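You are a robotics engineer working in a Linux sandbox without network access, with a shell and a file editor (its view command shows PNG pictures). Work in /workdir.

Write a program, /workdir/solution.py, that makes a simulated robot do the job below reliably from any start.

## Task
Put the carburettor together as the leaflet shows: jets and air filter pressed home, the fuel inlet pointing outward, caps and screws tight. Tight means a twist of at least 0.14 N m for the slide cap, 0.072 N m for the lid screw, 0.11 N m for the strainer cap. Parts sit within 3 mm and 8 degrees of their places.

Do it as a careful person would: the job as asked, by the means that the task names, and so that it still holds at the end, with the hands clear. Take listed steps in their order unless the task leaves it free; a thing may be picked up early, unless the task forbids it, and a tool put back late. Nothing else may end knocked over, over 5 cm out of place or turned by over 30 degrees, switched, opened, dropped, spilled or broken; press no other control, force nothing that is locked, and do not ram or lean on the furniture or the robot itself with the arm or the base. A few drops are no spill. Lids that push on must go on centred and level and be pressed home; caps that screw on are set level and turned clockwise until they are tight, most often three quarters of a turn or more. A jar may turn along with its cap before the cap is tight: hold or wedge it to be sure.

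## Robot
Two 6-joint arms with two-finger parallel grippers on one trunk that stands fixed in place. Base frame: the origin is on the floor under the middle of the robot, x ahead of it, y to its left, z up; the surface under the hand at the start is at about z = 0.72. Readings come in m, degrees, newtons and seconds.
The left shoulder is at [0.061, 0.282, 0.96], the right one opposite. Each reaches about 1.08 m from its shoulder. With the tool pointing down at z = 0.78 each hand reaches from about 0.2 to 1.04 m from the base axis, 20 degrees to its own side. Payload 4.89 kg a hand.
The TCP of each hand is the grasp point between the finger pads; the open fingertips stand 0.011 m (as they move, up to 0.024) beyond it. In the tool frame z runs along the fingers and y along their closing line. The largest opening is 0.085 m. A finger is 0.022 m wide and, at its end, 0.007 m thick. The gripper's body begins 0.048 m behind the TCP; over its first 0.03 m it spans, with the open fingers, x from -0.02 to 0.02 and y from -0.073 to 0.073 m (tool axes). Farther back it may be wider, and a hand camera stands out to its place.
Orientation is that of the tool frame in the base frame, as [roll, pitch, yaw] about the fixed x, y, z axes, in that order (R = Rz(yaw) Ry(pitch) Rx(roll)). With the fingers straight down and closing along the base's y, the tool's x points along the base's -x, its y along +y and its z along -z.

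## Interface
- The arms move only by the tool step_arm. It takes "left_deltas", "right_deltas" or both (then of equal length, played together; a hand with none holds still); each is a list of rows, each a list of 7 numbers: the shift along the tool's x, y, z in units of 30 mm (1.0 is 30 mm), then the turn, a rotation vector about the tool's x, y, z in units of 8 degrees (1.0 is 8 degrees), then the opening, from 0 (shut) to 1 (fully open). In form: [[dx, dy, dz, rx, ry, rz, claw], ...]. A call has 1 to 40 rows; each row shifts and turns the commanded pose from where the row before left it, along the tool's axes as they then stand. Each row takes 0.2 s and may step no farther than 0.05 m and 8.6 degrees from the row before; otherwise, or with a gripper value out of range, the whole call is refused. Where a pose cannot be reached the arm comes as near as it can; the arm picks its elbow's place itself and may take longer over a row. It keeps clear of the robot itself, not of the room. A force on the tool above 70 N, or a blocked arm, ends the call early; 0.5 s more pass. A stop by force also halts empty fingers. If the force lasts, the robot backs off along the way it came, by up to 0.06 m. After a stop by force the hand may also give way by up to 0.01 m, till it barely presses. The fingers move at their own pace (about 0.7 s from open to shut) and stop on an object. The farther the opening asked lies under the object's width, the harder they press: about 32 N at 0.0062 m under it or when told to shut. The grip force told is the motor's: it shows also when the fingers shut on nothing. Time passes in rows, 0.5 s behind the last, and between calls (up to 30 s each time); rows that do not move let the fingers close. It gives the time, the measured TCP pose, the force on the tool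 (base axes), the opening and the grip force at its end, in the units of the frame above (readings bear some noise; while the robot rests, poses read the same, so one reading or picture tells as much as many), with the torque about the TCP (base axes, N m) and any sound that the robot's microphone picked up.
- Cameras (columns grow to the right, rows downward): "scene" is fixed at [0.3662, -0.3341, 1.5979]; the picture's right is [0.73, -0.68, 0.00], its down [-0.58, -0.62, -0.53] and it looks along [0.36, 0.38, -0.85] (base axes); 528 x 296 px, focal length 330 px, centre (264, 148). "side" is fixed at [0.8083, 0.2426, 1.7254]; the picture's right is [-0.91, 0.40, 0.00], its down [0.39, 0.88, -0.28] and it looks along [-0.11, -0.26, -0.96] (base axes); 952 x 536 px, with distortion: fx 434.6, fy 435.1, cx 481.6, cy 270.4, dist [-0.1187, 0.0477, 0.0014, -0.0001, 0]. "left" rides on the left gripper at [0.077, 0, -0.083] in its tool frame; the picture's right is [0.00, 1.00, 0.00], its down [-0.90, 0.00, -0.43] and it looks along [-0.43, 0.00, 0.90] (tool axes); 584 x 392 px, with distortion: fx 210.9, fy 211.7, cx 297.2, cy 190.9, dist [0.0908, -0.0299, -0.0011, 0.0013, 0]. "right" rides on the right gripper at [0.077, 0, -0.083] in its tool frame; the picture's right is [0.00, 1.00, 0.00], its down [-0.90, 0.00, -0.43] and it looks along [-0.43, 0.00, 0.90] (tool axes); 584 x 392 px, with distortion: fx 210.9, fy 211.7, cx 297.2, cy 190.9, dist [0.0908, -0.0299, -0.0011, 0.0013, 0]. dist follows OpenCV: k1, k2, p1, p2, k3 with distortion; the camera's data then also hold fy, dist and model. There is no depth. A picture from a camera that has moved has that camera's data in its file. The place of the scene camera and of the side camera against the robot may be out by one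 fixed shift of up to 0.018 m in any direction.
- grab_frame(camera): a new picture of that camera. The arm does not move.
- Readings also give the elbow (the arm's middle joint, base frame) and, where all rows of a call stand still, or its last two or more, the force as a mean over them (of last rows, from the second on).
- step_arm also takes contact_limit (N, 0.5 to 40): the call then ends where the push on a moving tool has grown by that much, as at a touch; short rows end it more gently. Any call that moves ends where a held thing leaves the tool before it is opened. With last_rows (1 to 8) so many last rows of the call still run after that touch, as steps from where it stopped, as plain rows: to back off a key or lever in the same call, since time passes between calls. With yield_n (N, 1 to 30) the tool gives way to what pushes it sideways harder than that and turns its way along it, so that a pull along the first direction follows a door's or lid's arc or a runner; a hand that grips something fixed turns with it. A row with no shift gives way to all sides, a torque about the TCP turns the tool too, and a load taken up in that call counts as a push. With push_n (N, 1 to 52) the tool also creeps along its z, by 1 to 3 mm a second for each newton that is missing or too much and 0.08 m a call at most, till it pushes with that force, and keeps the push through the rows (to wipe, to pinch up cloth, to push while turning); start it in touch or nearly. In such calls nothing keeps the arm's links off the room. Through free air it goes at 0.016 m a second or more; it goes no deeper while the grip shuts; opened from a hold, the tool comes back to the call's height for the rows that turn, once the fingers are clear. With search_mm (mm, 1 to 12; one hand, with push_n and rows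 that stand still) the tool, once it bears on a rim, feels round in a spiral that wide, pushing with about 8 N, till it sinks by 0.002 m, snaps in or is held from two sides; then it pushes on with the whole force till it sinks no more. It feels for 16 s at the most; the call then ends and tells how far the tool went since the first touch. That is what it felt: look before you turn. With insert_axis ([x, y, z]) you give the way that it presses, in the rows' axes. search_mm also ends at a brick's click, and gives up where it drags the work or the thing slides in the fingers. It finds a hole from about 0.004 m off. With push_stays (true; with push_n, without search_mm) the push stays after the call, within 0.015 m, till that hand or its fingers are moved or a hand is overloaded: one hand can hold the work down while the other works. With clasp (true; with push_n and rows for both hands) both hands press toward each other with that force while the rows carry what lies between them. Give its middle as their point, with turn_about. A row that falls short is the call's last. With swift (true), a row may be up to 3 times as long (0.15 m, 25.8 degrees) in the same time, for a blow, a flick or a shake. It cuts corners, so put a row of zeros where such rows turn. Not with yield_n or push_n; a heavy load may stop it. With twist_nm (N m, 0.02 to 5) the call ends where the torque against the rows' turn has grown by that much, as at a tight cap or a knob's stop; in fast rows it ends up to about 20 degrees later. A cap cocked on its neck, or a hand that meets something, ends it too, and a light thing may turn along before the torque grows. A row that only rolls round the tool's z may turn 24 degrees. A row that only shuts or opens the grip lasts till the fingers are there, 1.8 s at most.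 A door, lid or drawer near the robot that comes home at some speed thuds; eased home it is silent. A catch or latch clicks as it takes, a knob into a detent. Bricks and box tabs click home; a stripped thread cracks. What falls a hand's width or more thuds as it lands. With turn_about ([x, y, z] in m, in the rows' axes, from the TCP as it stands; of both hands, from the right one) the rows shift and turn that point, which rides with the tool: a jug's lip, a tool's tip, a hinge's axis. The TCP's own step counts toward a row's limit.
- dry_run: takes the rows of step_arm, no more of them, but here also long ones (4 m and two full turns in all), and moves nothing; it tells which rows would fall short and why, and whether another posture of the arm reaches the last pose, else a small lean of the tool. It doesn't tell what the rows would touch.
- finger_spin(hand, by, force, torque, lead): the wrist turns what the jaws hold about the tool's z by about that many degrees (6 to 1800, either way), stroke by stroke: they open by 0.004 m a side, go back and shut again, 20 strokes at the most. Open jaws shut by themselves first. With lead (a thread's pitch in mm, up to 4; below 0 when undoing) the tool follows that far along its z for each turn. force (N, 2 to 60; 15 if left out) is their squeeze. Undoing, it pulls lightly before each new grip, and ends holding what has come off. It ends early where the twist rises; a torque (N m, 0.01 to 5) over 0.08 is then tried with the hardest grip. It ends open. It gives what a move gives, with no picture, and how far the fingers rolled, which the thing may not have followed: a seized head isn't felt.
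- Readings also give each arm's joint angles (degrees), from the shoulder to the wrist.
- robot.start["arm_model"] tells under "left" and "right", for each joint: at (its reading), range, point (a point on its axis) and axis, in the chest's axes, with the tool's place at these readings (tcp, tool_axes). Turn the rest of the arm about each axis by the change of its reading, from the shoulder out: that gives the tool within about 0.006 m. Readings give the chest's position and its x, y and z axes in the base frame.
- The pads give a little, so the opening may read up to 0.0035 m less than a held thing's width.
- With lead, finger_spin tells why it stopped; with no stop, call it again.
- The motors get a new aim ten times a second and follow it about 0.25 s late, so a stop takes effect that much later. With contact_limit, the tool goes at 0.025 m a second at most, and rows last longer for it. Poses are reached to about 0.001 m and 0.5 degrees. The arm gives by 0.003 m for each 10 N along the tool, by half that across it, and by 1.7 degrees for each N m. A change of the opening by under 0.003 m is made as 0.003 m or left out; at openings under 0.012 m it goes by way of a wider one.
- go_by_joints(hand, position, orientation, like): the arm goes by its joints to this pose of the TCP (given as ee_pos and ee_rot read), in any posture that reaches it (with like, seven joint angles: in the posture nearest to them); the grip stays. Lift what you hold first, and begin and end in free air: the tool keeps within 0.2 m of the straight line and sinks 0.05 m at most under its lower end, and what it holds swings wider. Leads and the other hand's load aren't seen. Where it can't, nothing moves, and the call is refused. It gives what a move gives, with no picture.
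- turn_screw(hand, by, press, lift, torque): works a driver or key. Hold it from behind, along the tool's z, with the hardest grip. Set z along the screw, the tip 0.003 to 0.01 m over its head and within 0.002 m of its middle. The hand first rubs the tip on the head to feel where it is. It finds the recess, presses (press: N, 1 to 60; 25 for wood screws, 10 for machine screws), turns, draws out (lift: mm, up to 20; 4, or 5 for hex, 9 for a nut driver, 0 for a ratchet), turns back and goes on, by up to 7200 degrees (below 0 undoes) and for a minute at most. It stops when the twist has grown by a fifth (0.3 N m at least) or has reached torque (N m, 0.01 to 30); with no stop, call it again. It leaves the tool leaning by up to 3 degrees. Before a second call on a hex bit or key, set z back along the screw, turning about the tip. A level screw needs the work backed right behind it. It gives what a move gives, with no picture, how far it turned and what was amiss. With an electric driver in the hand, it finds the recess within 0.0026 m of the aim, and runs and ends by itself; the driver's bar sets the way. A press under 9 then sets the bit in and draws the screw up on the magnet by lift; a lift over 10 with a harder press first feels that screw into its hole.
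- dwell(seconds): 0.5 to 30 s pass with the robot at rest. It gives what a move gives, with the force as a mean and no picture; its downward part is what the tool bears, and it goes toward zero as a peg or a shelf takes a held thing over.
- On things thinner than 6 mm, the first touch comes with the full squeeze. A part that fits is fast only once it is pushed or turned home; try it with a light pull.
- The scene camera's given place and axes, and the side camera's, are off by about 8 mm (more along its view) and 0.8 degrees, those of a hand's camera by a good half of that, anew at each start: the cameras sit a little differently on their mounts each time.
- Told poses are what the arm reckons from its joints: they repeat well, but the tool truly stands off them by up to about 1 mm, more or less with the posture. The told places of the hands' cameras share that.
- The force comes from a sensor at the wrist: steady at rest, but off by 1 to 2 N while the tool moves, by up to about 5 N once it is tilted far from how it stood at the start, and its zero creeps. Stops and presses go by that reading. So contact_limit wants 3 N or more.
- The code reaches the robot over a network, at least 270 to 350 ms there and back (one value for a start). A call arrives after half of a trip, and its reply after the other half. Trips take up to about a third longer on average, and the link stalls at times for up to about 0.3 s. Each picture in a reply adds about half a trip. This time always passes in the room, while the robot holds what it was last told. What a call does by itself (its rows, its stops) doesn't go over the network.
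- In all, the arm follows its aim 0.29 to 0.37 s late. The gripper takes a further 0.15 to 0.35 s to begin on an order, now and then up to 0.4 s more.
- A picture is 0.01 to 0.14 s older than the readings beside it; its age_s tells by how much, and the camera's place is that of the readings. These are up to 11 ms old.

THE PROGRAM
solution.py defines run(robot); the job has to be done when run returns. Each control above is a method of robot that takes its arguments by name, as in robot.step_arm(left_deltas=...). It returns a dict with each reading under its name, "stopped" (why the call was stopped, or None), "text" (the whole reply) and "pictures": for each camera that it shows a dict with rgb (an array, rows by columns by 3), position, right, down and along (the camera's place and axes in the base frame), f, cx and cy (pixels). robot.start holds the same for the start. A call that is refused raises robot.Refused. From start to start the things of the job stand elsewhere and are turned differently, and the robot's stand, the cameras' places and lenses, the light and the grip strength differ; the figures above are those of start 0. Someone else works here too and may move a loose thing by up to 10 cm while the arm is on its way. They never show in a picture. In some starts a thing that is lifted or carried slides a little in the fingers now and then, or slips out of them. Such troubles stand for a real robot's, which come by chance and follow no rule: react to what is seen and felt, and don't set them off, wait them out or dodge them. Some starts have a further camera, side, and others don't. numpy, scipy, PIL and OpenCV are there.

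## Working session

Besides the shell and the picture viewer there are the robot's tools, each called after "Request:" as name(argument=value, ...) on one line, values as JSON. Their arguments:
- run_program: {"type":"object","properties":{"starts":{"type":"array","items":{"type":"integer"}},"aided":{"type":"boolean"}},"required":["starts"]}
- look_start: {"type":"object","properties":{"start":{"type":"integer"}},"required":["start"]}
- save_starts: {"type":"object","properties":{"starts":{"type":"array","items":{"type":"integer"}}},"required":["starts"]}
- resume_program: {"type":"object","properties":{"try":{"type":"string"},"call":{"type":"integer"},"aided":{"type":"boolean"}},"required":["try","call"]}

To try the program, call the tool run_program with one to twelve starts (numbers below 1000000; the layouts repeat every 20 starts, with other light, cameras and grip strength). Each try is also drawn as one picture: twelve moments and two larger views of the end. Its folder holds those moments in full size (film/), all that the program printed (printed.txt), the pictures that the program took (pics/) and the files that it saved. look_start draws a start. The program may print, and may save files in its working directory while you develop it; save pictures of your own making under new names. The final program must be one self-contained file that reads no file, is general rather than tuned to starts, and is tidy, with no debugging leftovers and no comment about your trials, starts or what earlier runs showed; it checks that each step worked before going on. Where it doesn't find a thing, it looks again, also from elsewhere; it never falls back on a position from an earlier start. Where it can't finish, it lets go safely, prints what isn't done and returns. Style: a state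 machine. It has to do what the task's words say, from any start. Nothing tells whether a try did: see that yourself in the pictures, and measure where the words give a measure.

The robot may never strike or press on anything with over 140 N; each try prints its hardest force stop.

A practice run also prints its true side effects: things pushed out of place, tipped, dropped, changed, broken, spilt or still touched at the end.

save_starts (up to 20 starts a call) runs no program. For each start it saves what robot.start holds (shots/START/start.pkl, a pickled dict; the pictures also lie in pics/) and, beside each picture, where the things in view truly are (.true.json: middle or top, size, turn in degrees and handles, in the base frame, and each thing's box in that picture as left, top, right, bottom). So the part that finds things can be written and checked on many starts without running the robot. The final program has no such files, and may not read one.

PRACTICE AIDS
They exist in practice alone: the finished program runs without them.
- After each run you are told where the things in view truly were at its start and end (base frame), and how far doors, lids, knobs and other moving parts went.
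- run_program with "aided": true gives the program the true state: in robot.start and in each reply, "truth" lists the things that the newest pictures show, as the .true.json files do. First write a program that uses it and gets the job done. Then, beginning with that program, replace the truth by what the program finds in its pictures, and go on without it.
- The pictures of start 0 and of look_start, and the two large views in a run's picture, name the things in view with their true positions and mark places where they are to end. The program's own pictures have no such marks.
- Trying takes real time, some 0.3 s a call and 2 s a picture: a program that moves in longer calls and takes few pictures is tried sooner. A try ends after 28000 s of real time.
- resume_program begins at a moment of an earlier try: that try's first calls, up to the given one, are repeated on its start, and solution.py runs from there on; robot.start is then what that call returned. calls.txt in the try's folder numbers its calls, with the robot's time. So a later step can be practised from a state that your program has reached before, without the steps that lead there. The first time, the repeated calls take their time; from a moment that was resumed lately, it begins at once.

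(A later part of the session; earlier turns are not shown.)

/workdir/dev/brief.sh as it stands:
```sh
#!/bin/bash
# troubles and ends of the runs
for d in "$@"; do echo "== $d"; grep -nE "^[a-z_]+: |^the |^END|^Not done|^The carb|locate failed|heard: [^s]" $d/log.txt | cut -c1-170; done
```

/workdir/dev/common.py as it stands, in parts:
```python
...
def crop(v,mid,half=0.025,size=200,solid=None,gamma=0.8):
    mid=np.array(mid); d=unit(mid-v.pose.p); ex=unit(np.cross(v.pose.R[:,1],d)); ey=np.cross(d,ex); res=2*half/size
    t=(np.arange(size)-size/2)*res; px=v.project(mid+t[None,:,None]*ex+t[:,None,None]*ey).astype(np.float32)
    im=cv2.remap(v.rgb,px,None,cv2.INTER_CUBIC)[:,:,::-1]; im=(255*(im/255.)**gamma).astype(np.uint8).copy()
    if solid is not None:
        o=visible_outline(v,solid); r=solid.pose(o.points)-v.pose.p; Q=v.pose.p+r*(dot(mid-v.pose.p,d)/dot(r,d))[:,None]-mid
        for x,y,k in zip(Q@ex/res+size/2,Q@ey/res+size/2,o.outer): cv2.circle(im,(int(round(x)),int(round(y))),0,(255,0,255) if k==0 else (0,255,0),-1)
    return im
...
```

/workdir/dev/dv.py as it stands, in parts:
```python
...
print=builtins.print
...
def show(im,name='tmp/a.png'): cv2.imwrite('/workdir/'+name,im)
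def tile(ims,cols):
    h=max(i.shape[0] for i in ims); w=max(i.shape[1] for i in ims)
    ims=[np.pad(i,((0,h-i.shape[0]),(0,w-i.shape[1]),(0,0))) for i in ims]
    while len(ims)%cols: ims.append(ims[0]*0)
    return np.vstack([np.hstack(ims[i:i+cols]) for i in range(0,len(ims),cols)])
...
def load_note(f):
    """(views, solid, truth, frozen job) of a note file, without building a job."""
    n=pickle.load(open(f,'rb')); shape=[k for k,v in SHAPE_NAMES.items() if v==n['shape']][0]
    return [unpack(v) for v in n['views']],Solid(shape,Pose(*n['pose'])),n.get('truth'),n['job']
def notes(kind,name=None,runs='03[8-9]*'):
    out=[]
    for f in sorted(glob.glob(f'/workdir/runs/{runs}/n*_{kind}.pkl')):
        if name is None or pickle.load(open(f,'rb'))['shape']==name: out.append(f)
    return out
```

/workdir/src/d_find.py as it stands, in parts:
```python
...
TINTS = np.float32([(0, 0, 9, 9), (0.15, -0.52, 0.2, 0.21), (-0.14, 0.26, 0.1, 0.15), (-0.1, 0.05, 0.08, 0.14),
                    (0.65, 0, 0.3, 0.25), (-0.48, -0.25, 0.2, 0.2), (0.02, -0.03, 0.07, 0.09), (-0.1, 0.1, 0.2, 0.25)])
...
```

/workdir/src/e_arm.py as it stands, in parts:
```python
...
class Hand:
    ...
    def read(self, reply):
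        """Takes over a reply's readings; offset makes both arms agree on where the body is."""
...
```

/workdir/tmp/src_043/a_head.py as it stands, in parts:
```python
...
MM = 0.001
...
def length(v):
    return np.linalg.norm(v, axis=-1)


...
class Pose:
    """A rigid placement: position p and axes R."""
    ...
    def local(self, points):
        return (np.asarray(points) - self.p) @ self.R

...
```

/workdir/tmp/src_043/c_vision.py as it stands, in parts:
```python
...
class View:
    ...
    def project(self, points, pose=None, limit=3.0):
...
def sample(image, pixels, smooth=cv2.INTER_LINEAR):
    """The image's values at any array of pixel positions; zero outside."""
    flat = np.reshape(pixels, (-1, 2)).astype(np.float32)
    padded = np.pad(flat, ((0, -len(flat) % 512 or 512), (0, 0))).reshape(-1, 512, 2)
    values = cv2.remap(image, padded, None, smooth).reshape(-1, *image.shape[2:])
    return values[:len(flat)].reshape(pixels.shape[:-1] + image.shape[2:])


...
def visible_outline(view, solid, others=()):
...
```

Request:
run_program(starts=[110,111,112,113,114,115,116,117,118,119])

```text
start 110: the program ran to its end; ended at 3122 s after 993 calls; force stops 0; side effects: none; picture: runs/044_start110/film.png
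truly, at the start (base frame, m): throttle slide middle [0.759, 0.177, 0.75], turned 84.0 degrees; slide spring middle [0.776, 0.125, 0.735], turned 87.0 degrees; float middle [0.633, 0.284, 0.749], turned -115.0 degrees; lid gasket middle [0.69, 0.375, 0.745], turned -90.0 degrees; chamber lid middle [0.693, 0.52, 0.748], turned 26.0 degrees; fuel strainer middle [0.616, 0.564, 0.726], turned 176.0 degrees; slide cap middle [0.674, -0.125, 0.743], turned -117.0 degrees; main jet middle [0.672, -0.042, 0.737], turned -157.0 degrees; idle jet middle [0.744, 0.072, 0.736], turned 13.0 degrees; air filter middle [0.645, -0.199, 0.753], turned 77.0 degrees; lid screw middle [0.566, 0.352, 0.735], turned 74.0 degrees; lid screw middle [0.603, 0.491, 0.735], turned 73.0 degrees; strainer cap middle [0.571, 0.39, 0.741], turned 2.0 degrees; cross screwdriver middle [0.53, -0.085, 0.747], turned -90.0 degrees; carburettor body middle [0.64, 0.15, 0.775], turned -90.0 degrees; carburettor board middle [0.625, 0.15, 0.739], turned -90.0 degrees
truly, at the end (base frame, m): lid gasket middle [0.64, 0.203, 0.807], turned -90.0 degrees; chamber lid middle [0.64, 0.207, 0.823], turned -90.0 degrees; slide cap middle [0.64, 0.149, 0.821], turned 44.0 degrees; main jet middle [0.654, 0.115, 0.793], turned -28.0 degrees; idle jet middle [0.626, 0.115, 0.797], turned -165.0 degrees; air filter middle [0.588, 0.149, 0.815], turned -35.0 degrees; lid screw middle [0.67, 0.203, 0.808], turned 56.0 degrees; lid screw middle [0.61, 0.203, 0.808], turned 118.0 degrees; strainer cap middle [0.64, 0.203, 0.841], turned -111.0 degrees; old engine middle [0.635, -0.606, 0.852], turned -90.0 degrees; cross screwdriver middle [0.531, -0.085, 0.747], turned -89.0 degrees; carburettor body middle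 [0.64, 0.149, 0.775], turned -90.0 degrees; carburettor board middle [0.625, 0.15, 0.739], turned -90.0 degrees

start 111: the program ran to its end; ended at 3180 s after 1038 calls; force stops 0; side effects: none; picture: runs/044_start111/film.png
truly, at the start (base frame, m): throttle slide middle [0.662, -0.106, 0.75], turned -2.0 degrees; slide spring middle [0.772, -0.069, 0.748], turned 168.0 degrees; float middle [0.719, 0.211, 0.749], turned -95.0 degrees; lid gasket middle [0.74, 0.275, 0.745], turned -90.0 degrees; chamber lid middle [0.728, 0.395, 0.748], turned -178.0 degrees; fuel strainer middle [0.581, 0.166, 0.742], turned -69.0 degrees; slide cap middle [0.787, -0.233, 0.743], turned -32.0 degrees; main jet middle [0.82, 0.155, 0.725], turned 23.0 degrees; idle jet middle [0.802, -0.141, 0.736], turned -2.0 degrees; air filter middle [0.68, -0.267, 0.753], turned -132.0 degrees; lid screw middle [0.619, -0.117, 0.735], turned -157.0 degrees; lid screw middle [0.677, 0.337, 0.735], turned -113.0 degrees; strainer cap middle [0.791, 0.345, 0.741], turned -34.0 degrees; cross screwdriver middle [0.58, -0.185, 0.747], turned -90.0 degrees; carburettor body middle [0.69, 0.05, 0.775], turned -90.0 degrees; leaflet middle [0.933, 0.104, 0.853], turned -89.0 degrees
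truly, at the end (base frame, m): lid gasket middle [0.69, 0.103, 0.807], turned -90.0 degrees; chamber lid middle [0.69, 0.107, 0.823], turned -90.0 degrees; slide cap middle [0.69, 0.049, 0.821], turned 74.0 degrees; main jet middle [0.704, 0.015, 0.793], turned 61.0 degrees; idle jet middle [0.676, 0.015, 0.797], turned 166.0 degrees; air filter middle [0.638, 0.049, 0.815], turned 65.0 degrees; lid screw middle [0.72, 0.103, 0.808], turned -147.0 degrees; lid screw middle [0.66, 0.103, 0.808], turned -75.0 degrees; strainer cap middle [0.69, 0.103, 0.841], turned -39.0 degrees; cross screwdriver middle [0.584, -0.184, 0.747], turned -90.0 degrees

start 112: the program ran to its end; ended at 4237 s after 1309 calls; force stops 0; side effects: none; picture: runs/044_start112/film.png
truly, at the start (base frame, m): throttle slide middle [0.851, -0.115, 0.75], turned -144.0 degrees; slide spring middle [0.761, -0.117, 0.748], turned 70.0 degrees; float middle [0.742, 0.205, 0.749], turned -143.0 degrees; lid gasket middle [0.79, 0.275, 0.745], turned -90.0 degrees; chamber lid middle [0.77, 0.368, 0.748], turned 144.0 degrees; fuel strainer middle [0.646, 0.043, 0.742], turned 126.0 degrees; slide cap middle [0.685, -0.161, 0.743], turned -94.0 degrees; main jet middle [0.761, -0.166, 0.737], turned -51.0 degrees; idle jet middle [0.845, -0.063, 0.736], turned -79.0 degrees; air filter middle [0.727, -0.253, 0.753], turned 14.0 degrees; lid screw middle [0.873, 0.334, 0.723], turned -9.0 degrees; lid screw middle [0.686, 0.359, 0.735], turned 76.0 degrees; strainer cap middle [0.695, 0.42, 0.741], turned -128.0 degrees; cross screwdriver middle [0.63, -0.185, 0.747], turned -90.0 degrees; carburettor body middle [0.74, 0.05, 0.775], turned -90.0 degrees; carburettor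 board middle [0.725, 0.05, 0.739], turned -90.0 degrees
truly, at the end (base frame, m): lid gasket middle [0.741, 0.103, 0.807], turned -90.0 degrees; chamber lid middle [0.741, 0.107, 0.823], turned -90.0 degrees; slide cap middle [0.741, 0.049, 0.821], turned -156.0 degrees; main jet middle [0.755, 0.015, 0.793], turned -122.0 degrees; idle jet middle [0.727, 0.015, 0.797], turned -165.0 degrees; air filter middle [0.689, 0.049, 0.815], turned -109.0 degrees; lid screw middle [0.711, 0.103, 0.808], turned 83.0 degrees; lid screw middle [0.771, 0.103, 0.808], turned 113.0 degrees; strainer cap middle [0.741, 0.103, 0.841], turned 156.0 degrees; cross screwdriver middle [0.632, -0.184, 0.747], turned -89.0 degrees

start 113: the program ran to its end; ended at 3122 s after 997 calls; force stops 0; side effects: none; picture: runs/044_start113/film.png
truly, at the start (base frame, m): throttle slide middle [0.797, -0.052, 0.75], turned 176.0 degrees; slide spring middle [0.664, -0.079, 0.748], turned 95.0 degrees; float middle [0.72, 0.219, 0.749], turned 17.0 degrees; lid gasket middle [0.74, 0.275, 0.745], turned -90.0 degrees; chamber lid middle [0.676, 0.43, 0.748], turned -140.0 degrees; fuel strainer middle [0.606, 0.159, 0.742], turned -81.0 degrees; slide cap middle [0.795, -0.24, 0.743], turned -90.0 degrees; main jet middle [0.805, -0.102, 0.737], turned -142.0 degrees; idle jet middle [0.783, -0.15, 0.736], turned 23.0 degrees; air filter middle [0.681, -0.295, 0.753], turned 71.0 degrees; lid screw middle [0.708, 0.345, 0.736], turned 100.0 degrees; lid screw middle [0.835, 0.349, 0.723], turned 48.0 degrees; strainer cap middle [0.779, 0.386, 0.741], turned -16.0 degrees; cross screwdriver middle [0.58, -0.185, 0.747], turned -90.0 degrees; carburettor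 body middle [0.69, 0.05, 0.775], turned -90.0 degrees; carburettor board middle [0.675, 0.05, 0.739], turned -90.0 degrees
truly, at the end (base frame, m): lid gasket middle [0.689, 0.104, 0.807], turned 90.0 degrees; chamber lid middle [0.689, 0.108, 0.823], turned -91.0 degrees; slide cap middle [0.69, 0.05, 0.821], turned 124.0 degrees; main jet middle [0.704, 0.016, 0.793], turned 120.0 degrees; idle jet middle [0.676, 0.016, 0.797], turned 167.0 degrees; air filter middle [0.638, 0.05, 0.815], turned -44.0 degrees; lid screw middle [0.66, 0.104, 0.808], turned 120.0 degrees; strainer cap middle [0.689, 0.104, 0.841], turned -82.0 degrees; cross screwdriver middle [0.58, -0.184, 0.747], turned -90.0 degrees

start 114: the program ran to its end; ended at 3067 s after 974 calls; force stops 0; side effects: none; picture: runs/044_start114/film.png
truly, at the start (base frame, m): throttle slide middle [0.84, -0.007, 0.75], turned -163.0 degrees; slide spring middle [0.766, -0.091, 0.748], turned 20.0 degrees; float middle [0.842, 0.25, 0.749], turned -114.0 degrees; lid gasket middle [0.79, 0.325, 0.745], turned -90.0 degrees; chamber lid middle [0.812, 0.463, 0.748], turned 9.0 degrees; fuel strainer middle [0.755, 0.405, 0.742], turned 134.0 degrees; slide cap middle [0.873, -0.161, 0.737], turned 102.0 degrees; main jet middle [0.779, -0.048, 0.737], turned 68.0 degrees; idle jet middle [0.725, -0.057, 0.736], turned 9.0 degrees; air filter middle [0.712, -0.248, 0.753], turned -138.0 degrees; lid screw middle [0.795, 0.403, 0.735], turned 38.0 degrees; lid screw middle [0.82, 0.378, 0.735], turned -88.0 degrees; strainer cap middle [0.669, 0.281, 0.741], turned 14.0 degrees; cross screwdriver middle [0.63, -0.135, 0.747], turned -90.0 degrees; carburettor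 body middle [0.74, 0.1, 0.775], turned -90.0 degrees; carburettor board middle [0.725, 0.1, 0.739], turned -90.0 degrees
truly, at the end (base frame, m): lid gasket middle [0.739, 0.154, 0.807], turned -90.0 degrees; chamber lid middle [0.739, 0.158, 0.823], turned -90.0 degrees; slide cap middle [0.739, 0.1, 0.821], turned 127.0 degrees; main jet middle [0.754, 0.066, 0.793], turned -122.0 degrees; idle jet middle [0.726, 0.066, 0.797], turned 169.0 degrees; air filter middle [0.687, 0.1, 0.815], turned 65.0 degrees; lid screw middle [0.709, 0.154, 0.808], turned 141.0 degrees; strainer cap middle [0.739, 0.154, 0.841], turned -1.0 degrees; cross screwdriver middle [0.633, -0.134, 0.747], turned -88.0 degrees; old engine middle [0.735, -0.656, 0.852], turned -90.0 degrees

start 115: the program ran to its end; ended at 3054 s after 977 calls; force stops 0; side effects: none; picture: runs/044_start115/film.png
truly, at the start (base frame, m): throttle slide middle [0.677, -0.089, 0.75], turned -69.0 degrees; slide spring middle [0.615, -0.063, 0.748], turned 50.0 degrees; float middle [0.689, 0.174, 0.749], turned 101.0 degrees; lid gasket middle [0.69, 0.275, 0.745], turned -90.0 degrees; chamber lid middle [0.7, 0.421, 0.748], turned -12.0 degrees; fuel strainer middle [0.573, 0.187, 0.742], turned -47.0 degrees; slide cap middle [0.758, -0.208, 0.743], turned -124.0 degrees; main jet middle [0.646, -0.128, 0.737], turned -100.0 degrees; idle jet middle [0.752, -0.138, 0.736], turned -29.0 degrees; air filter middle [0.65, -0.3, 0.753], turned 124.0 degrees; lid screw middle [0.53, 0.157, 0.736], turned 147.0 degrees; lid screw middle [0.773, 0.387, 0.723], turned 0.0 degrees; strainer cap middle [0.7, 0.335, 0.741], turned 82.0 degrees; carburettor body middle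 [0.64, 0.05, 0.775], turned -90.0 degrees; cross screwdriver middle [0.53, -0.185, 0.747], turned -90.0 degrees; carburettor board middle [0.625, 0.05, 0.739], turned -90.0 degrees
truly, at the end (base frame, m): lid gasket middle [0.64, 0.103, 0.807], turned 90.0 degrees; chamber lid middle [0.64, 0.107, 0.823], turned -89.0 degrees; slide cap middle [0.64, 0.049, 0.821], turned 72.0 degrees; main jet middle [0.654, 0.015, 0.793], turned -120.0 degrees; idle jet middle [0.626, 0.015, 0.797], turned 105.0 degrees; air filter middle [0.588, 0.049, 0.815], turned -25.0 degrees; lid screw middle [0.67, 0.103, 0.808], turned 88.0 degrees; lid screw middle [0.61, 0.103, 0.808], turned -57.0 degrees; strainer cap middle [0.641, 0.103, 0.841], turned 13.0 degrees; cross screwdriver middle [0.53, -0.185, 0.747], turned -90.0 degrees; old engine middle [0.635, -0.706, 0.852], turned -90.0 degrees

start 116: the program ran to its end; ended at 3052 s after 973 calls; force stops 0; side effects: none; picture: runs/044_start116/film.png
truly, at the start (base frame, m): throttle slide middle [0.764, -0.07, 0.75], turned -17.0 degrees; slide spring middle [0.858, -0.016, 0.748], turned -3.0 degrees; float middle [0.749, 0.178, 0.749], turned 44.0 degrees; lid gasket middle [0.79, 0.275, 0.745], turned -90.0 degrees; chamber lid middle [0.817, 0.395, 0.748], turned -166.0 degrees; fuel strainer middle [0.737, 0.432, 0.742], turned 131.0 degrees; slide cap middle [0.793, -0.317, 0.743], turned -149.0 degrees; main jet middle [0.838, 0.126, 0.737], turned -20.0 degrees; idle jet middle [0.765, -0.156, 0.736], turned -62.0 degrees; air filter middle [0.699, -0.314, 0.753], turned 165.0 degrees; lid screw middle [0.656, 0.166, 0.735], turned 117.0 degrees; lid screw middle [0.671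, 0.311, 0.735], turned 65.0 degrees; strainer cap middle [0.684, 0.371, 0.741], turned 137.0 degrees; carburettor body middle [0.74, 0.05, 0.775], turned -90.0 degrees; carburettor board middle [0.725, 0.05, 0.739], turned -90.0 degrees; cross screwdriver middle [0.63, -0.185, 0.747], turned -90.0 degrees
truly, at the end (base frame, m): lid gasket middle [0.74, 0.103, 0.807], turned 90.0 degrees; chamber lid middle [0.74, 0.107, 0.823], turned -90.0 degrees; slide cap middle [0.74, 0.049, 0.821], turned 88.0 degrees; main jet middle [0.754, 0.016, 0.793], turned -168.0 degrees; idle jet middle [0.726, 0.015, 0.797], turned 164.0 degrees; air filter middle [0.688, 0.049, 0.815], turned 9.0 degrees; lid screw middle [0.71, 0.103, 0.808], turned 118.0 degrees; lid screw middle [0.77, 0.104, 0.808], turned 104.0 degrees; strainer cap middle [0.74, 0.103, 0.841], turned 74.0 degrees; cross screwdriver middle [0.628, -0.184, 0.747], turned -91.0 degrees

start 117: the program ran to its end; ended at 3176 s after 1013 calls; force stops 0; side effects: none; picture: runs/044_start117/film.png
truly, at the start (base frame, m): throttle slide middle [0.843, -0.142, 0.75], turned 123.0 degrees; slide spring middle [0.849, -0.081, 0.748], turned -68.0 degrees; float middle [0.772, 0.19, 0.749], turned 124.0 degrees; lid gasket middle [0.79, 0.275, 0.745], turned -90.0 degrees; chamber lid middle [0.828, 0.352, 0.748], turned 87.0 degrees; fuel strainer middle [0.784, 0.455, 0.726], turned 0.0 degrees; slide cap middle [0.788, -0.278, 0.743], turned -154.0 degrees; main jet middle [0.721, -0.065, 0.737], turned -43.0 degrees; idle jet middle [0.718, 0.167, 0.736], turned -73.0 degrees; air filter middle [0.693, -0.252, 0.753], turned -179.0 degrees; lid screw middle [0.646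, 0.247, 0.735], turned 53.0 degrees; lid screw middle [0.817, 0.417, 0.735], turned 164.0 degrees; strainer cap middle [0.711, 0.482, 0.73], turned -165.0 degrees; cross screwdriver middle [0.63, -0.185, 0.747], turned -90.0 degrees; carburettor body middle [0.74, 0.05, 0.775], turned -90.0 degrees; carburettor board middle [0.725, 0.05, 0.739], turned -90.0 degrees
truly, at the end (base frame, m): lid gasket middle [0.74, 0.103, 0.807], turned -91.0 degrees; chamber lid middle [0.74, 0.107, 0.823], turned -91.0 degrees; slide cap middle [0.74, 0.049, 0.821], turned 76.0 degrees; main jet middle [0.754, 0.015, 0.793], turned 164.0 degrees; idle jet middle [0.726, 0.015, 0.797], turned 152.0 degrees; air filter middle [0.688, 0.049, 0.815], turned 20.0 degrees; lid screw middle [0.71, 0.103, 0.808], turned 93.0 degrees; strainer cap middle [0.74, 0.103, 0.841], turned 58.0 degrees; cross screwdriver middle [0.63, -0.184, 0.747], turned -90.0 degrees

start 118: the program ran to its end; ended at 3295 s after 1061 calls; force stops 0; side effects: none; picture: runs/044_start118/film.png
truly, at the start (base frame, m): throttle slide middle [0.793, 0.184, 0.75], turned 162.0 degrees; slide spring middle [0.777, -0.109, 0.748], turned -177.0 degrees; float middle [0.677, 0.264, 0.749], turned -60.0 degrees; lid gasket middle [0.74, 0.325, 0.745], turned -90.0 degrees; chamber lid middle [0.725, 0.422, 0.748], turned -56.0 degrees; fuel strainer middle [0.633, 0.397, 0.742], turned -128.0 degrees; slide cap middle [0.828, -0.216, 0.731], turned -28.0 degrees; main jet middle [0.664, -0.064, 0.737], turned 62.0 degrees; idle jet middle [0.797, -0.005, 0.736], turned 75.0 degrees; air filter middle [0.721, -0.262, 0.753], turned 166.0 degrees; lid screw middle [0.765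, 0.487, 0.734], turned -25.0 degrees; lid screw middle [0.644, 0.462, 0.735], turned -167.0 degrees; strainer cap middle [0.582, 0.21, 0.741], turned -9.0 degrees; cross screwdriver middle [0.58, -0.135, 0.747], turned -90.0 degrees; carburettor body middle [0.69, 0.1, 0.775], turned -90.0 degrees; carburettor board middle [0.675, 0.1, 0.739], turned -90.0 degrees
truly, at the end (base frame, m): lid gasket middle [0.689, 0.154, 0.807], turned 90.0 degrees; chamber lid middle [0.689, 0.158, 0.823], turned -90.0 degrees; slide cap middle [0.69, 0.1, 0.821], turned 164.0 degrees; main jet middle [0.704, 0.066, 0.793], turned 119.0 degrees; idle jet middle [0.676, 0.066, 0.797], turned 177.0 degrees; air filter middle [0.638, 0.1, 0.815], turned 79.0 degrees; lid screw middle [0.659, 0.154, 0.808], turned 51.0 degrees; lid screw middle [0.719, 0.154, 0.808], turned 82.0 degrees; strainer cap middle [0.689, 0.154, 0.841], turned -107.0 degrees; cross screwdriver middle [0.581, -0.134, 0.747], turned -91.0 degrees; old engine middle [0.685, -0.656, 0.852], turned -90.0 degrees

start 119: the program ran to its end; ended at 2995 s after 950 calls; force stops 0; side effects: none; picture: runs/044_start119/film.png
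truly, at the start (base frame, m): throttle slide middle [0.817, -0.091, 0.75], turned -123.0 degrees; slide spring middle [0.876, -0.156, 0.725], turned -85.0 degrees; float middle [0.853, -0.014, 0.749], turned 174.0 degrees; lid gasket middle [0.79, 0.275, 0.745], turned -90.0 degrees; chamber lid middle [0.88, 0.363, 0.744], turned 52.0 degrees; fuel strainer middle [0.645, -0.013, 0.742], turned -89.0 degrees; slide cap middle [0.84, -0.244, 0.743], turned 173.0 degrees; main jet middle [0.778, -0.082, 0.737], turned 21.0 degrees; idle jet middle [0.712, -0.102, 0.736], turned -6.0 degrees; air filter middle [0.731, -0.195, 0.753], turned 28.0 degrees; lid screw middle [0.635, 0.229, 0.735], turned 50.0 degrees; lid screw middle [0.635, 0.154, 0.735], turned -165.0 degrees; strainer cap middle [0.685, 0.374, 0.741], turned 88.0 degrees; cross screwdriver middle [0.63, -0.185, 0.747], turned -90.0 degrees; carburettor body middle [0.74, 0.05, 0.775], turned -90.0 degrees; carburettor board middle [0.725, 0.05, 0.739], turned -90.0 degrees
truly, at the end (base frame, m): lid gasket middle [0.741, 0.104, 0.807], turned -89.0 degrees; chamber lid middle [0.741, 0.108, 0.823], turned -89.0 degrees; slide cap middle [0.741, 0.05, 0.821], turned -112.0 degrees; main jet middle [0.755, 0.016, 0.793], turned -118.0 degrees; idle jet middle [0.727, 0.016, 0.797], turned -164.0 degrees; air filter middle [0.689, 0.05, 0.815], turned -132.0 degrees; lid screw middle [0.711, 0.104, 0.808], turned 80.0 degrees; strainer cap middle [0.741, 0.104, 0.841], turned 20.0 degrees; cross screwdriver middle [0.632, -0.184, 0.747], turned -89.0 degrees
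```

```bash
cd /workdir && cp -r src tmp/src_044 && dev/brief.sh runs/044_*; cat runs/044_start110/printed.txt | tail -20; ls runs/044_start110 | grep -v "^[cn]0"
```

```text
== runs/044_start110
336:The carburettor is together.
337:END 993 None real=2131
== runs/044_start111
94:hand_over: the left arm did not get through: stopped in row 16 (left hand): the held thing left the tool; the commanded pose is now the measured one
156:pick: the gasket did not come up
210:hand_over: the left arm did not get through: stopped in row 20 (left hand): the held thing left the tool; the commanded pose is now the measured one
359:The carburettor is together.
360:END 1038 None real=2264
== runs/044_start112
271:   786: locate failed 0.28 
272:locate: the strainer is not to be seen
280:   830: locate failed 0.48 
281:locate: the strainer is not to be seen
292:locate: the strainer is not to be seen
300:   937: locate failed 0.51 
301:locate: the strainer is not to be seen
310:   985: locate failed 0.00 
311:locate: the strainer is not to be seen
319:   1028: locate failed 0.46 
320:locate: the strainer is not to be seen
328:   1071: locate failed 0.00 
329:locate: the strainer is not to be seen
339:   1130: locate failed 0.36 
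340:locate: the strainer is not to be seen
407:The carburettor is together.
408:END 1309 None real=2743
== runs/044_start113
245:hand_over: the right arm did not get through: stopped in row 5 (right hand): the held thing left the tool; the commanded pose is now the measured one
346:The carburettor is together.
347:END 997 None real=2160
== runs/044_start114
341:The carburettor is together.
342:END 974 None real=2057
== runs/044_start115
325:The carburettor is together.
326:END 977 None real=2044
== runs/044_start116
142:align: the left arm did not get through: stopped in row 34 (left hand): the held thing left the tool; the commanded pose is now the measured one
234:hand_over: the right arm did not get through: stopped in row 7 (right hand): the held thing left the tool; the commanded pose is now the measured one
342:The carburettor is together.
343:END 973 None real=2148
== runs/044_start117
351:The carburettor is together.
352:END 1013 None real=2223
== runs/044_start118
85:pick: the main jet did not come up
192:hand_over: the left arm did not get through: stopped in row 13 (left hand): the held thing left the tool; the commanded pose is now the measured one
206:      [578 step_arm] heard: thud | stopped in row 5 (right hand): the held thing left the tool; the commanded pose is now the measured one
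207:align: the right arm did not get through: stopped in row 5 (right hand): the held thing left the tool; the commanded pose is now the measured one
260:hand_over: the right arm did not get through: stopped in row 5 (right hand): the held thing left the tool; the commanded pose is now the measured one
289:drive: the far lid screw did not tighten: the bit has found no recess
357:pick: the air filter did not come up
376:The carburettor is together.
377:END 1061 None real=2345
== runs/044_start119
334:The carburettor is together.
335:END 950 None real=2098
calls.txt
film
film.png
log.txt
pics
printed.txt
solution.py
```

```bash
cd /workdir && grep -n "strainer" runs/044_start112/log.txt | cut -c1-150 | head -70
```

```text
15:   90: survey strainer cap 1.31 [-44.82 370.23   8.89] 
19:   90: survey strainer 1.01 [-94.19  -6.67   9.53] 
270:780 locate strainer  t=2535 real=1821
272:locate: the strainer is not to be seen
273:786 recover strainer  t=2563 real=1838
274:788 survey strainer  t=2570 real=1840
276:   824: survey strainer cap 1.43 [-44.59 370.1    8.73] 
277:   824: survey strainer 0.59 [150.77 -99.05  -5.45] 
278:824 choose strainer  t=2660 real=1891
279:824 locate strainer  t=2660 real=1891
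281:locate: the strainer is not to be seen
282:830 recover strainer  t=2689 real=1911
283:832 survey strainer  t=2698 real=1913
285:   868: survey strainer cap 1.35 [-44.23 370.15   8.46] 
286:   868: survey strainer 1.04 [-93.86  -6.83   9.53] 
287:868 choose strainer  t=2792 real=1961
288:868 locate strainer  t=2792 real=1961
292:locate: the strainer is not to be seen
293:887 recover strainer  t=2886 real=2022
294:889 survey strainer  t=2894 real=2024
296:   929: survey strainer cap 1.42 [-44.4  370.28   8.64] 
297:   929: survey strainer 0.52 [ 149.89 -146.05   -5.48] 
298:929 choose strainer  t=2989 real=2079
299:929 locate strainer  t=2989 real=2079
301:locate: the strainer is not to be seen
302:937 recover strainer  t=3020 real=2096
303:939 survey strainer  t=3028 real=2098
305:   973: survey strainer cap 1.36 [-44.48 370.14   8.46] 
306:   973: survey strainer 0.99 [-93.85  -6.88   9.46] 
307:973 choose strainer  t=3115 real=2144
308:973 locate strainer  t=3115 real=2144
311:locate: the strainer is not to be seen
312:985 recover strainer  t=3185 real=2176
313:987 survey strainer  t=3192 real=2177
315:   1022: survey strainer cap 1.42 [-44.49 370.23   8.42] 
316:   1022: survey strainer 0.53 [150.63 -98.31  -5.47] 
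317:1022 choose strainer  t=3278 real=2221
318:1022 locate strainer  t=3278 real=2221
320:locate: the strainer is not to be seen
321:1028 recover strainer  t=3307 real=2237
322:1030 survey strainer  t=3316 real=2239
324:   1065: survey strainer cap 1.34 [-44.46 370.17   8.56] 
325:   1065: survey strainer 1.00 [-93.84  -7.     9.41] 
326:1065 choose strainer  t=3407 real=2286
327:1065 locate strainer  t=3407 real=2286
329:locate: the strainer is not to be seen
330:1071 recover strainer  t=3451 real=2303
331:1073 survey strainer  t=3459 real=2305
333:   1107: survey strainer cap 1.45 [-44.22 370.21   8.55] 
334:   1107: survey strainer 0.53 [ 149.76 -150.5    -5.44] 
335:1107 choose strainer  t=3544 real=2347
336:1107 locate strainer  t=3544 real=2347
340:locate: the strainer is not to be seen
341:1130 recover strainer  t=3648 real=2401
342:1132 survey strainer  t=3656 real=2403
344:   1167: survey strainer cap 1.36 [-44.2  370.1    8.55] 
345:   1167: survey strainer 1.00 [-93.83  -6.79   9.48] 
346:1167 choose strainer  t=3742 real=2451
347:1167 locate strainer  t=3742 real=2451
349:1176 pick strainer  t=3792 real=2470
353:1186 carry strainer  t=3827 real=2482
354:1186 align strainer  t=3827 real=2482
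356:1197 insert strainer  t=3873 real=2512
360:1203 release strainer  t=3885 real=2520
361:1205 press_home strainer  t=3890 real=2522
363:1210 choose strainer  t=3899 real=2526
364:1210 locate strainer cap  t=3899 real=2526
366:1217 pick strainer cap  t=3923 real=2537
370:1225 carry strainer cap  t=3949 real=2549
371:1225 align strainer cap  t=3949 real=2549
```

View /workdir/runs/044_start112/film.png

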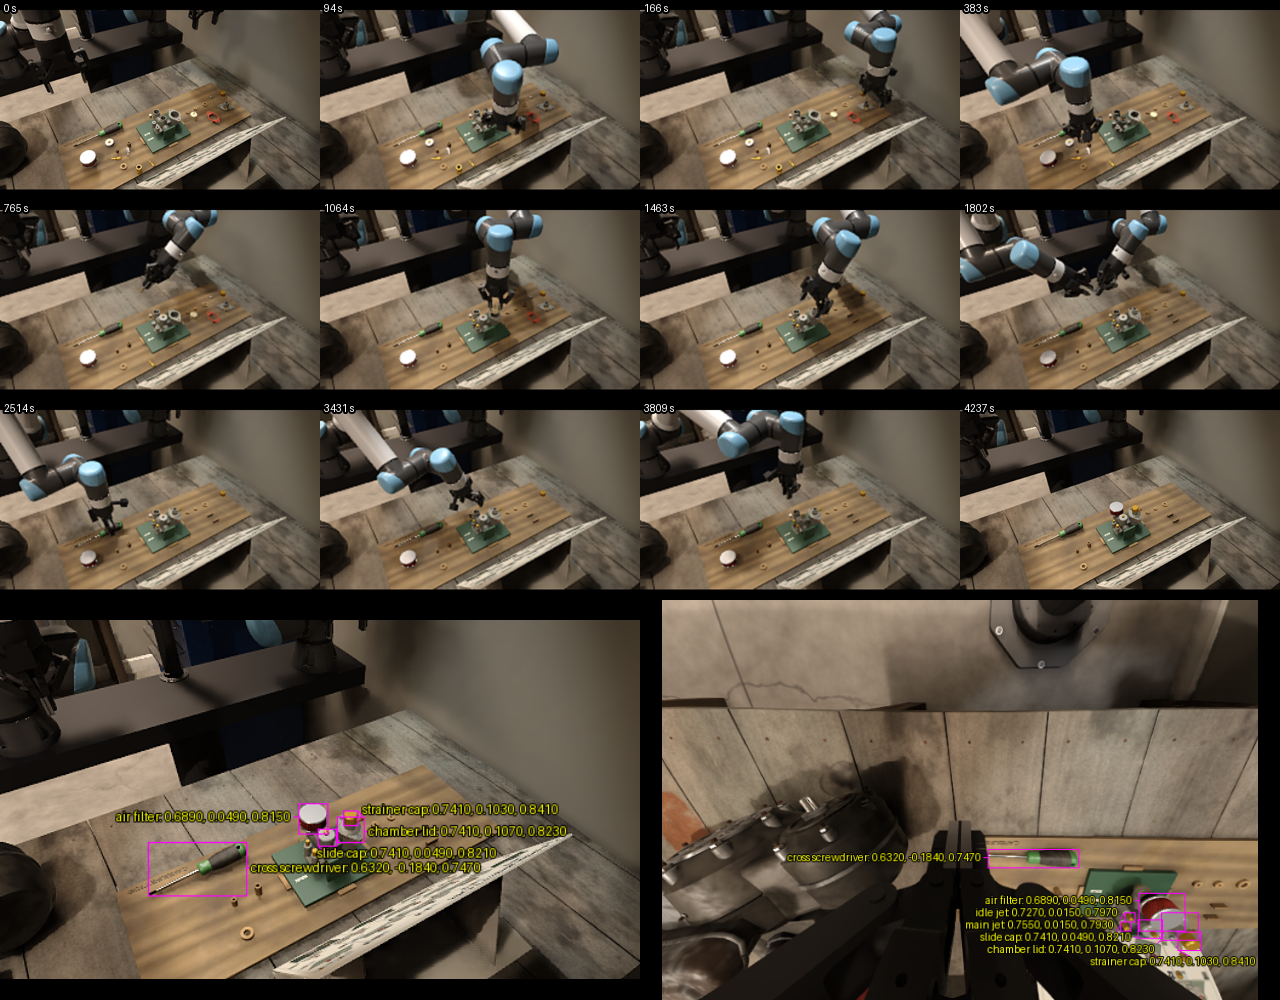

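```bash
cd /workdir && ls runs/044_start112 | grep -E "n(07[89]|08|09|1[01])" | grep pkl | tr '\n' ' '; sed -n 288,293p runs/044_start112/log.txt; sed -n 347,350p runs/044_start112/log.txt; cat > tmp/t7.py <<'EOF'
exec(open('/workdir/dev/dv.py').read())
ims=[]
for f in ('n0786_locate failed','n1071_locate failed','n1176_locate'):
    try: views,solid,truth,job=load_note(f'runs/044_start112/{f}.pkl')
    except Exception as e: print(e); continue
    body=Pose(*job['body']); t=body(np.array([-94,-6.8,9.5])*MM)
    print(f,len(views),body.local(solid.middle)*1e3)
    ims+=[crop(v,t,0.04,330,solid) for v in views]
show(tile(ims,3))
EOF
python3 tmp/t7.py
```

```text
n0780_locate.pkl n0786_locate failed.pkl n0824_survey.pkl n0830_locate failed.pkl n0868_survey.pkl n0874_locate.pkl n0880_locate.pkl n0887_locate.pkl n0929_survey.pkl n0937_locate failed.pkl n0973_survey.pkl n0979_locate.pkl n1022_survey.pkl n1028_locate failed.pkl n1065_survey.pkl n1107_survey.pkl n1114_locate.pkl n1121_locate.pkl n1130_locate failed.pkl n1167_survey.pkl n1176_locate.pkl n1182_pre-grasp.pkl n1196_held.pkl 868 locate strainer  t=2792 real=1961
   874: locate 3 0.60 0.76 
   880: locate 3 0.59 0.73 
   887: locate 3 0.58 0.25 
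locate: the strainer is not to be seen
887 recover strainer  t=2886 real=2022
1167 locate strainer  t=3742 real=2451
   1176: locate 3 0.55 0.37 
1176 pick strainer  t=3792 real=2470
   1176: grip right ready 24.00 1.05 0.03 False 
n0786_locate failed 3 [-157.0562  -33.5912    5.6564]
[Errno 2] No such file or directory: 'runs/044_start112/n1071_locate failed.pkl'
n1176_locate 3 [-93.8549  -7.1288   9.629 ]
```

View /workdir/tmp/a.png

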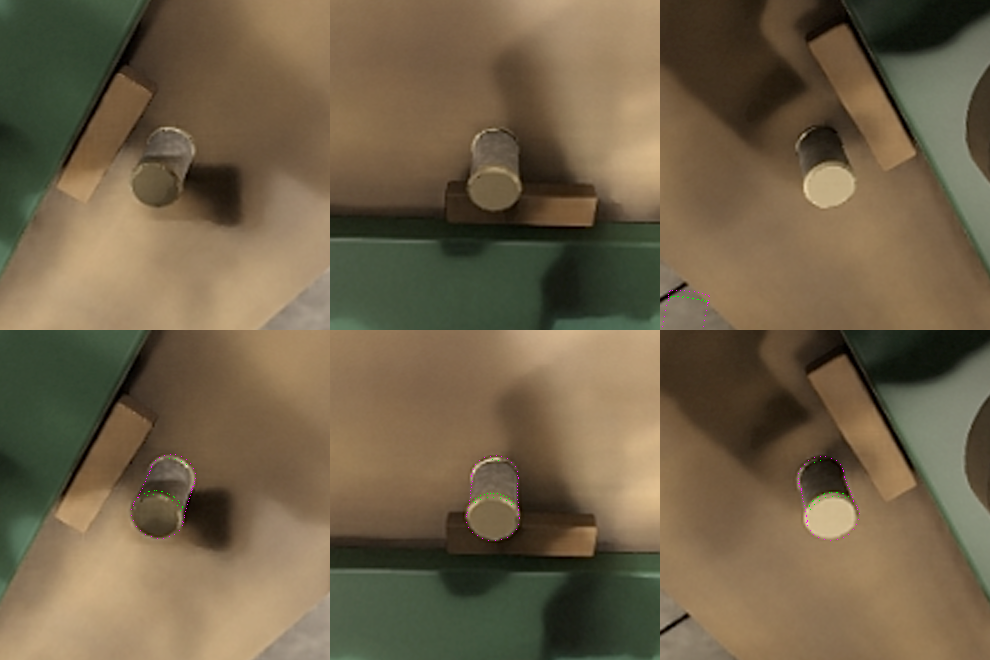

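```bash
cd /workdir && cat > tmp/t8.py <<'EOF'
exec(open('/workdir/dev/dv.py').read())
import multiprocessing as mp
def one(f):
    views,solid,truth,job=load_note(f)
    out={}
    for v in views:
        o=visible_outline(v,solid); pts=solid.pose(o.points); n=o.normals@solid.pose.R.T
        inner=v.project(pts-n*1.4*length(v.pose.p-pts[0])/v.focal[0]); s=sample(v.soft,inner); t=s[:,1:]/(s[:,:1]+.05)
        for c in set(o.inner): out.setdefault(c,[]).append(t[o.inner==c])
    return f[14:],{c:np.vstack(x) for c,x in out.items()},[v.wood.round() for v in views][0]
for name in ('fuel strainer',):
  fs=notes('locate',name,'04[134]_*')+notes('held',name,'04[134]_*')
  A={}
  with mp.Pool(2) as p:
    for f,o,w in p.imap(one,fs):
        k='held' if 'held' in f else 'loc'
        if k=='loc': print(f[:24],w,*[f'{c}: {np.median(x,0).round(2)} L{np.exp(-.5*(((x-TINTS[c][:2])/TINTS[c][2:])**2).sum(1)).mean():.2f}' for c,x in o.items()])
        for c,x in o.items(): A.setdefault((k,c),[]).append(x)
  for c,x in A.items(): x=np.vstack(x); print(c,np.percentile(x,[16,50,84],axis=0).T.round(2).tolist(),TINTS[c[1]])
EOF
python3 tmp/t8.py
```

```text
041_start61/n0834_locate [117. 104.  83.] 2: [-0.08  0.06] L0.44 3: [-0.09  0.05] L0.85
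041_start62/n0803_locate [120. 103.  76.] 2: [-0.06  0.06] L0.32 3: [-0.08  0.06] L0.84
041_start64/n0840_locate [113. 102.  80.] 2: [-0.08  0.06] L0.47 3: [-0.1   0.05] L0.91
041_start68/n0830_locate [124. 104.  77.] 2: [-0.08  0.07] L0.40 3: [-0.1   0.08] L0.90
041_start78/n0860_locate [135. 115.  87.] 2: [-0.04  0.02] L0.24 3: [-0.07  0.03] L0.82
041_start79/n0798_locate [143. 117.  81.] 2: [ 0.   -0.04] L0.17 3: [-0.06  0.06] L0.69multiprocessing.pool.RemoteTraceback: 
"""
Traceback (most recent call last):
  File "/workdir/tmp/t8.py", line 8, in one
    inner=v.project(pts-n*1.4*length(v.pose.p-pts[0])/v.focal[0]); s=sample(v.soft,inner); t=s[:,1:]/(s[:,:1]+.05)
                                              ~~~^^^
IndexError: index 0 is out of bounds for axis 0 with size 0
"""

The above exception was the direct cause of the following exception:

Traceback (most recent call last):
  File "/workdir/tmp/t8.py", line 15, in <module>
    for f,o,w in p.imap(one,fs):
                 ~~~~~~^^^^^^^^
IndexError: index 0 is out of bounds for axis 0 with size 0
```

```bash
cd /workdir && sed -i 's/        o=visible_outline(v,solid); pts/        o=visible_outline(v,solid)\n        if not len(o.points): continue\n        pts/' tmp/t8.py && python3 tmp/t8.py && sed -e "s/for name in ('fuel strainer',):/for name in ('lid screw','slide spring','slide cap','chamber lid','float','idle jet','strainer cap','air filter'):\n  print(name)/; s/        if k=='loc': print.*/        pass/" tmp/t8.py > tmp/t9.py && time python3 tmp/t9.py
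```

```text
041_start61/n0834_locate [117. 104.  83.] 2: [-0.08  0.06] L0.44 3: [-0.09  0.05] L0.85
041_start62/n0803_locate [120. 103.  76.] 2: [-0.06  0.06] L0.32 3: [-0.08  0.06] L0.84
041_start64/n0840_locate [113. 102.  80.] 2: [-0.08  0.06] L0.47 3: [-0.1   0.05] L0.91
041_start68/n0830_locate [124. 104.  77.] 2: [-0.08  0.07] L0.40 3: [-0.1   0.08] L0.90
041_start78/n0860_locate [135. 115.  87.] 2: [-0.04  0.02] L0.24 3: [-0.07  0.03] L0.82
041_start79/n0798_locate [143. 117.  81.] 2: [ 0.   -0.04] L0.17 3: [-0.06  0.06] L0.69
041_start79/n0864_locate [134. 110.  78.] 2: [-0.09  0.14] L0.63 3: [-0.05  0.02] L0.61
041_start79/n0871_locate [134. 110.  78.] 2: [-0.11  0.17] L0.70 3: [-0.06  0.  ] L0.61
041_start79/n0892_locate [134. 110.  78.] 2: [-0.1   0.14] L0.63 3: [-0.05 -0.01] L0.58
043_start60/n0798_locate [148. 126.  93.] 2: [-0.08  0.08] L0.45 3: [-0.08  0.05] L0.81
043_start65/n0865_locate [152. 126.  94.] 2: [-0.07  0.09] L0.39 3: [-0.08  0.06] L0.82
043_start66/n0770_locate [119.  99.  73.] 2: [-0.07  0.1 ] L0.42 3: [-0.07 -0.02] L0.70
043_start66/n0912_locate [122. 102.  75.] 2: [-0.13  0.2 ] L0.83 3: [-0.08  0.02] L0.81
043_start66/n0931_locate [122. 102.  75.] 2: [-0.13  0.19] L0.79 3: [-0.09  0.02] L0.80
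043_start66/n0956_locate [122. 102.  75.] 2: [-0.12  0.2 ] L0.76 3: [-0.07  0.02] L0.71
043_start67/n0824_locate [140. 119.  88.] 2: [-0.07  0.06] L0.37 3: [-0.09  0.06] L0.88
043_start72/n0980_locate [131. 112.  83.] 2: [-0.07  0.08] L0.40 3: [-0.07 -0.  ] L0.72
043_start72/n0996_locate [131. 112.  83.] 2: [-0.07  0.08] L0.41 3: [-0.05 -0.04] L0.63
043_start73/n0848_locate [139. 115.  85.] 2: [-0.06  0.06] L0.27 3: [-0.08  0.07] L0.82
043_start75/n0862_locate [140. 119.  85.] 2: [-0.06  0.06] L0.29 3: [-0.06  0.05] L0.78
043_start76/n0806_locate [158. 129.  93.] 2: [-0.06  0.04] L0.26 3: [-0.07  0.01] L0.74
043_start76/n0826_locate [158. 129.  93.] 2: [-0.05  0.05] L0.27 3: [-0.07  0.05] L0.83
044_start110/n0840_locat [128. 113.  84.] 2: [-0.1   0.12] L0.58 3: [-0.07  0.01] L0.81
044_start111/n0899_locat [134. 108.  76.] 2: [-0.05  0.04] L0.26 3: [-0.08  0.06] L0.84
044_start112/n0874_locat [151. 122.  90.] 2: [-0.02 -0.01] L0.12 3: [-0.01 -0.07] L0.44
044_start112/n0880_locat [151. 122.  90.] 2: [-0.02 -0.  ] L0.14 3: [-0.01 -0.09] L0.37
044_start112/n0887_locat [151. 122.  90.] 2: [-0.02 -0.02] L0.12 3: [-0.02 -0.07] L0.43
044_start112/n0979_locat [151. 122.  90.] 2: [-0.01 -0.03] L0.09 3: [-0.02 -0.07] L0.44
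044_start112/n1114_locat [151. 122.  90.] 2: [-0.14  0.23] L0.91 3: [-0.14  0.23] L0.37
044_start112/n1121_locat [151. 122.  90.] 2: [-0.1   0.17] L0.74 3: [-0.1   0.17] L0.69
044_start112/n1176_locat [151. 122.  90.] 2: [-0.01 -0.02] L0.11 3: [-0.02 -0.07] L0.43
044_start113/n0856_locat [129. 110.  84.] 2: [-0.07  0.04] L0.32 3: [-0.09  0.06] L0.86
044_start114/n0841_locat [149. 123.  86.] 2: [-0.06  0.06] L0.32 3: [-0.08  0.04] L0.80
044_start115/n0838_locat [116.  97.  74.] 2: [-0.06  0.05] L0.35 3: [-0.1   0.06] L0.85
044_start116/n0821_locat [124. 101.  73.] 2: [-0.08  0.04] L0.33 3: [-0.09  0.04] L0.87
044_start116/n0845_locat [124. 101.  73.] 2: [-0.07  0.07] L0.36 3: [-0.09  0.07] L0.82
044_start117/n0799_locat [155. 135. 100.] 2: [-0.11  0.12] L0.60 3: [-0.08  0.01] L0.78
044_start117/n0823_locat [155. 135. 100.] 2: [-0.1   0.14] L0.66 3: [-0.06  0.01] L0.68
044_start118/n0911_locat [122. 102.  77.] 2: [-0.06  0.03] L0.27 3: [-0.08  0.03] L0.84
044_start119/n0808_locat [114.  97.  71.] 2: [-0.09  0.1 ] L0.47 3: [-0.11  0.1 ] L0.78
('loc', np.int64(2)) [[-0.11, -0.07, -0.01], [-0.05, 0.07, 0.17]] [-0.14  0.26  0.1   0.15]
('loc', np.int64(3)) [[-0.1, -0.07, -0.02], [-0.08, 0.03, 0.1]] [-0.1   0.05  0.08  0.14]
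('held', np.int64(2)) [[-0.14, -0.09, -0.03], [-0.02, 0.12, 0.23]] [-0.14  0.26  0.1   0.15]
('held', np.int64(3)) [[-0.13, -0.09, -0.04], [-0.03, 0.08, 0.2]] [-0.1   0.05  0.08  0.14]
lid screw
('loc', np.int64(2)) [[-0.15, -0.11, -0.06], [0.12, 0.23, 0.3]] [-0.14  0.26  0.1   0.15]
('held', np.int64(2)) [[-0.15, -0.1, -0.0], [-0.02, 0.16, 0.3]] [-0.14  0.26  0.1   0.15]
slide spring
('loc', np.int64(2)) [[-0.15, -0.12, -0.07], [0.12, 0.23, 0.3]] [-0.14  0.26  0.1   0.15]
('held', np.int64(2)) [[-0.18, -0.12, -0.06], [0.03, 0.17, 0.27]] [-0.14  0.26  0.1   0.15]
slide cap
('loc', np.int64(1)) [[0.04, 0.12, 0.19], [-0.55, -0.42, -0.24]] [ 0.15 -0.52  0.2   0.21]
('loc', np.int64(2)) [[-0.15, -0.11, -0.01], [0.02, 0.21, 0.3]] [-0.14  0.26  0.1   0.15]
('held', np.int64(1)) [[-0.12, 0.02, 0.16], [-0.5, -0.21, 0.22]] [ 0.15 -0.52  0.2   0.21]
('held', np.int64(2)) [[-0.16, -0.13, -0.07], [0.07, 0.19, 0.28]] [-0.14  0.26  0.1   0.15]
chamber lid
('loc', np.int64(1)) [[0.07, 0.14, 0.19], [-0.53, -0.44, -0.33]] [ 0.15 -0.52  0.2   0.21]
('loc', np.int64(2)) [[-0.15, -0.12, -0.07], [0.04, 0.14, 0.22]] [-0.14  0.26  0.1   0.15]
('held', np.int64(1)) [[0.02, 0.11, 0.16], [-0.52, -0.42, -0.12]] [ 0.15 -0.52  0.2   0.21]
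('held', np.int64(2)) [[-0.15, -0.12, -0.04], [0.04, 0.15, 0.23]] [-0.14  0.26  0.1   0.15]
float
('loc', np.int64(1)) [[0.09, 0.16, 0.2], [-0.55, -0.5, -0.39]] [ 0.15 -0.52  0.2   0.21]
('loc', np.int64(3)) [[-0.1, -0.06, -0.0], [-0.11, -0.01, 0.07]] [-0.1   0.05  0.08  0.14]
('held', np.int64(1)) [[-0.13, -0.04, 0.17], [-0.51, 0.03, 0.26]] [ 0.15 -0.52  0.2   0.21]
('held', np.int64(3)) [[-0.11, -0.07, -0.03], [-0.09, 0.02, 0.13]] [-0.1   0.05  0.08  0.14]
idle jet
('loc', np.int64(1)) [[0.08, 0.14, 0.22], [-0.55, -0.48, -0.39]] [ 0.15 -0.52  0.2   0.21]
('held', np.int64(1)) [[-0.11, 0.04, 0.17], [-0.45, -0.25, 0.22]] [ 0.15 -0.52  0.2   0.21]
strainer cap
('loc', np.int64(1)) [[0.11, 0.16, 0.23], [-0.54, -0.46, -0.38]] [ 0.15 -0.52  0.2   0.21]
('held', np.int64(1)) [[-0.07, 0.11, 0.19], [-0.52, -0.39, 0.13]] [ 0.15 -0.52  0.2   0.21]
air filter
('loc', np.int64(2)) [[-0.14, -0.09, 0.05], [0.08, 0.22, 0.31]] [-0.14  0.26  0.1   0.15]
('loc', np.int64(4)) [[0.35, 0.78, 0.91], [-0.1, -0.02, 0.09]] [0.65 0.   0.3  0.25]
('held', np.int64(2)) [[-0.15, -0.11, -0.02], [0.09, 0.23, 0.32]] [-0.14  0.26  0.1   0.15]
('held', np.int64(4)) [[-0.03, 0.55, 0.79], [-0.05, 0.03, 0.14]] [0.65 0.   0.3  0.25]
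('held', np.int64(7)) [[-0.09, -0.02, 0.05], [-0.14, -0.04, 0.06]] [-0.1   0.1   0.2   0.25]
real	0m47.097s
user	1m26.011s
sys	0m5.203s
```

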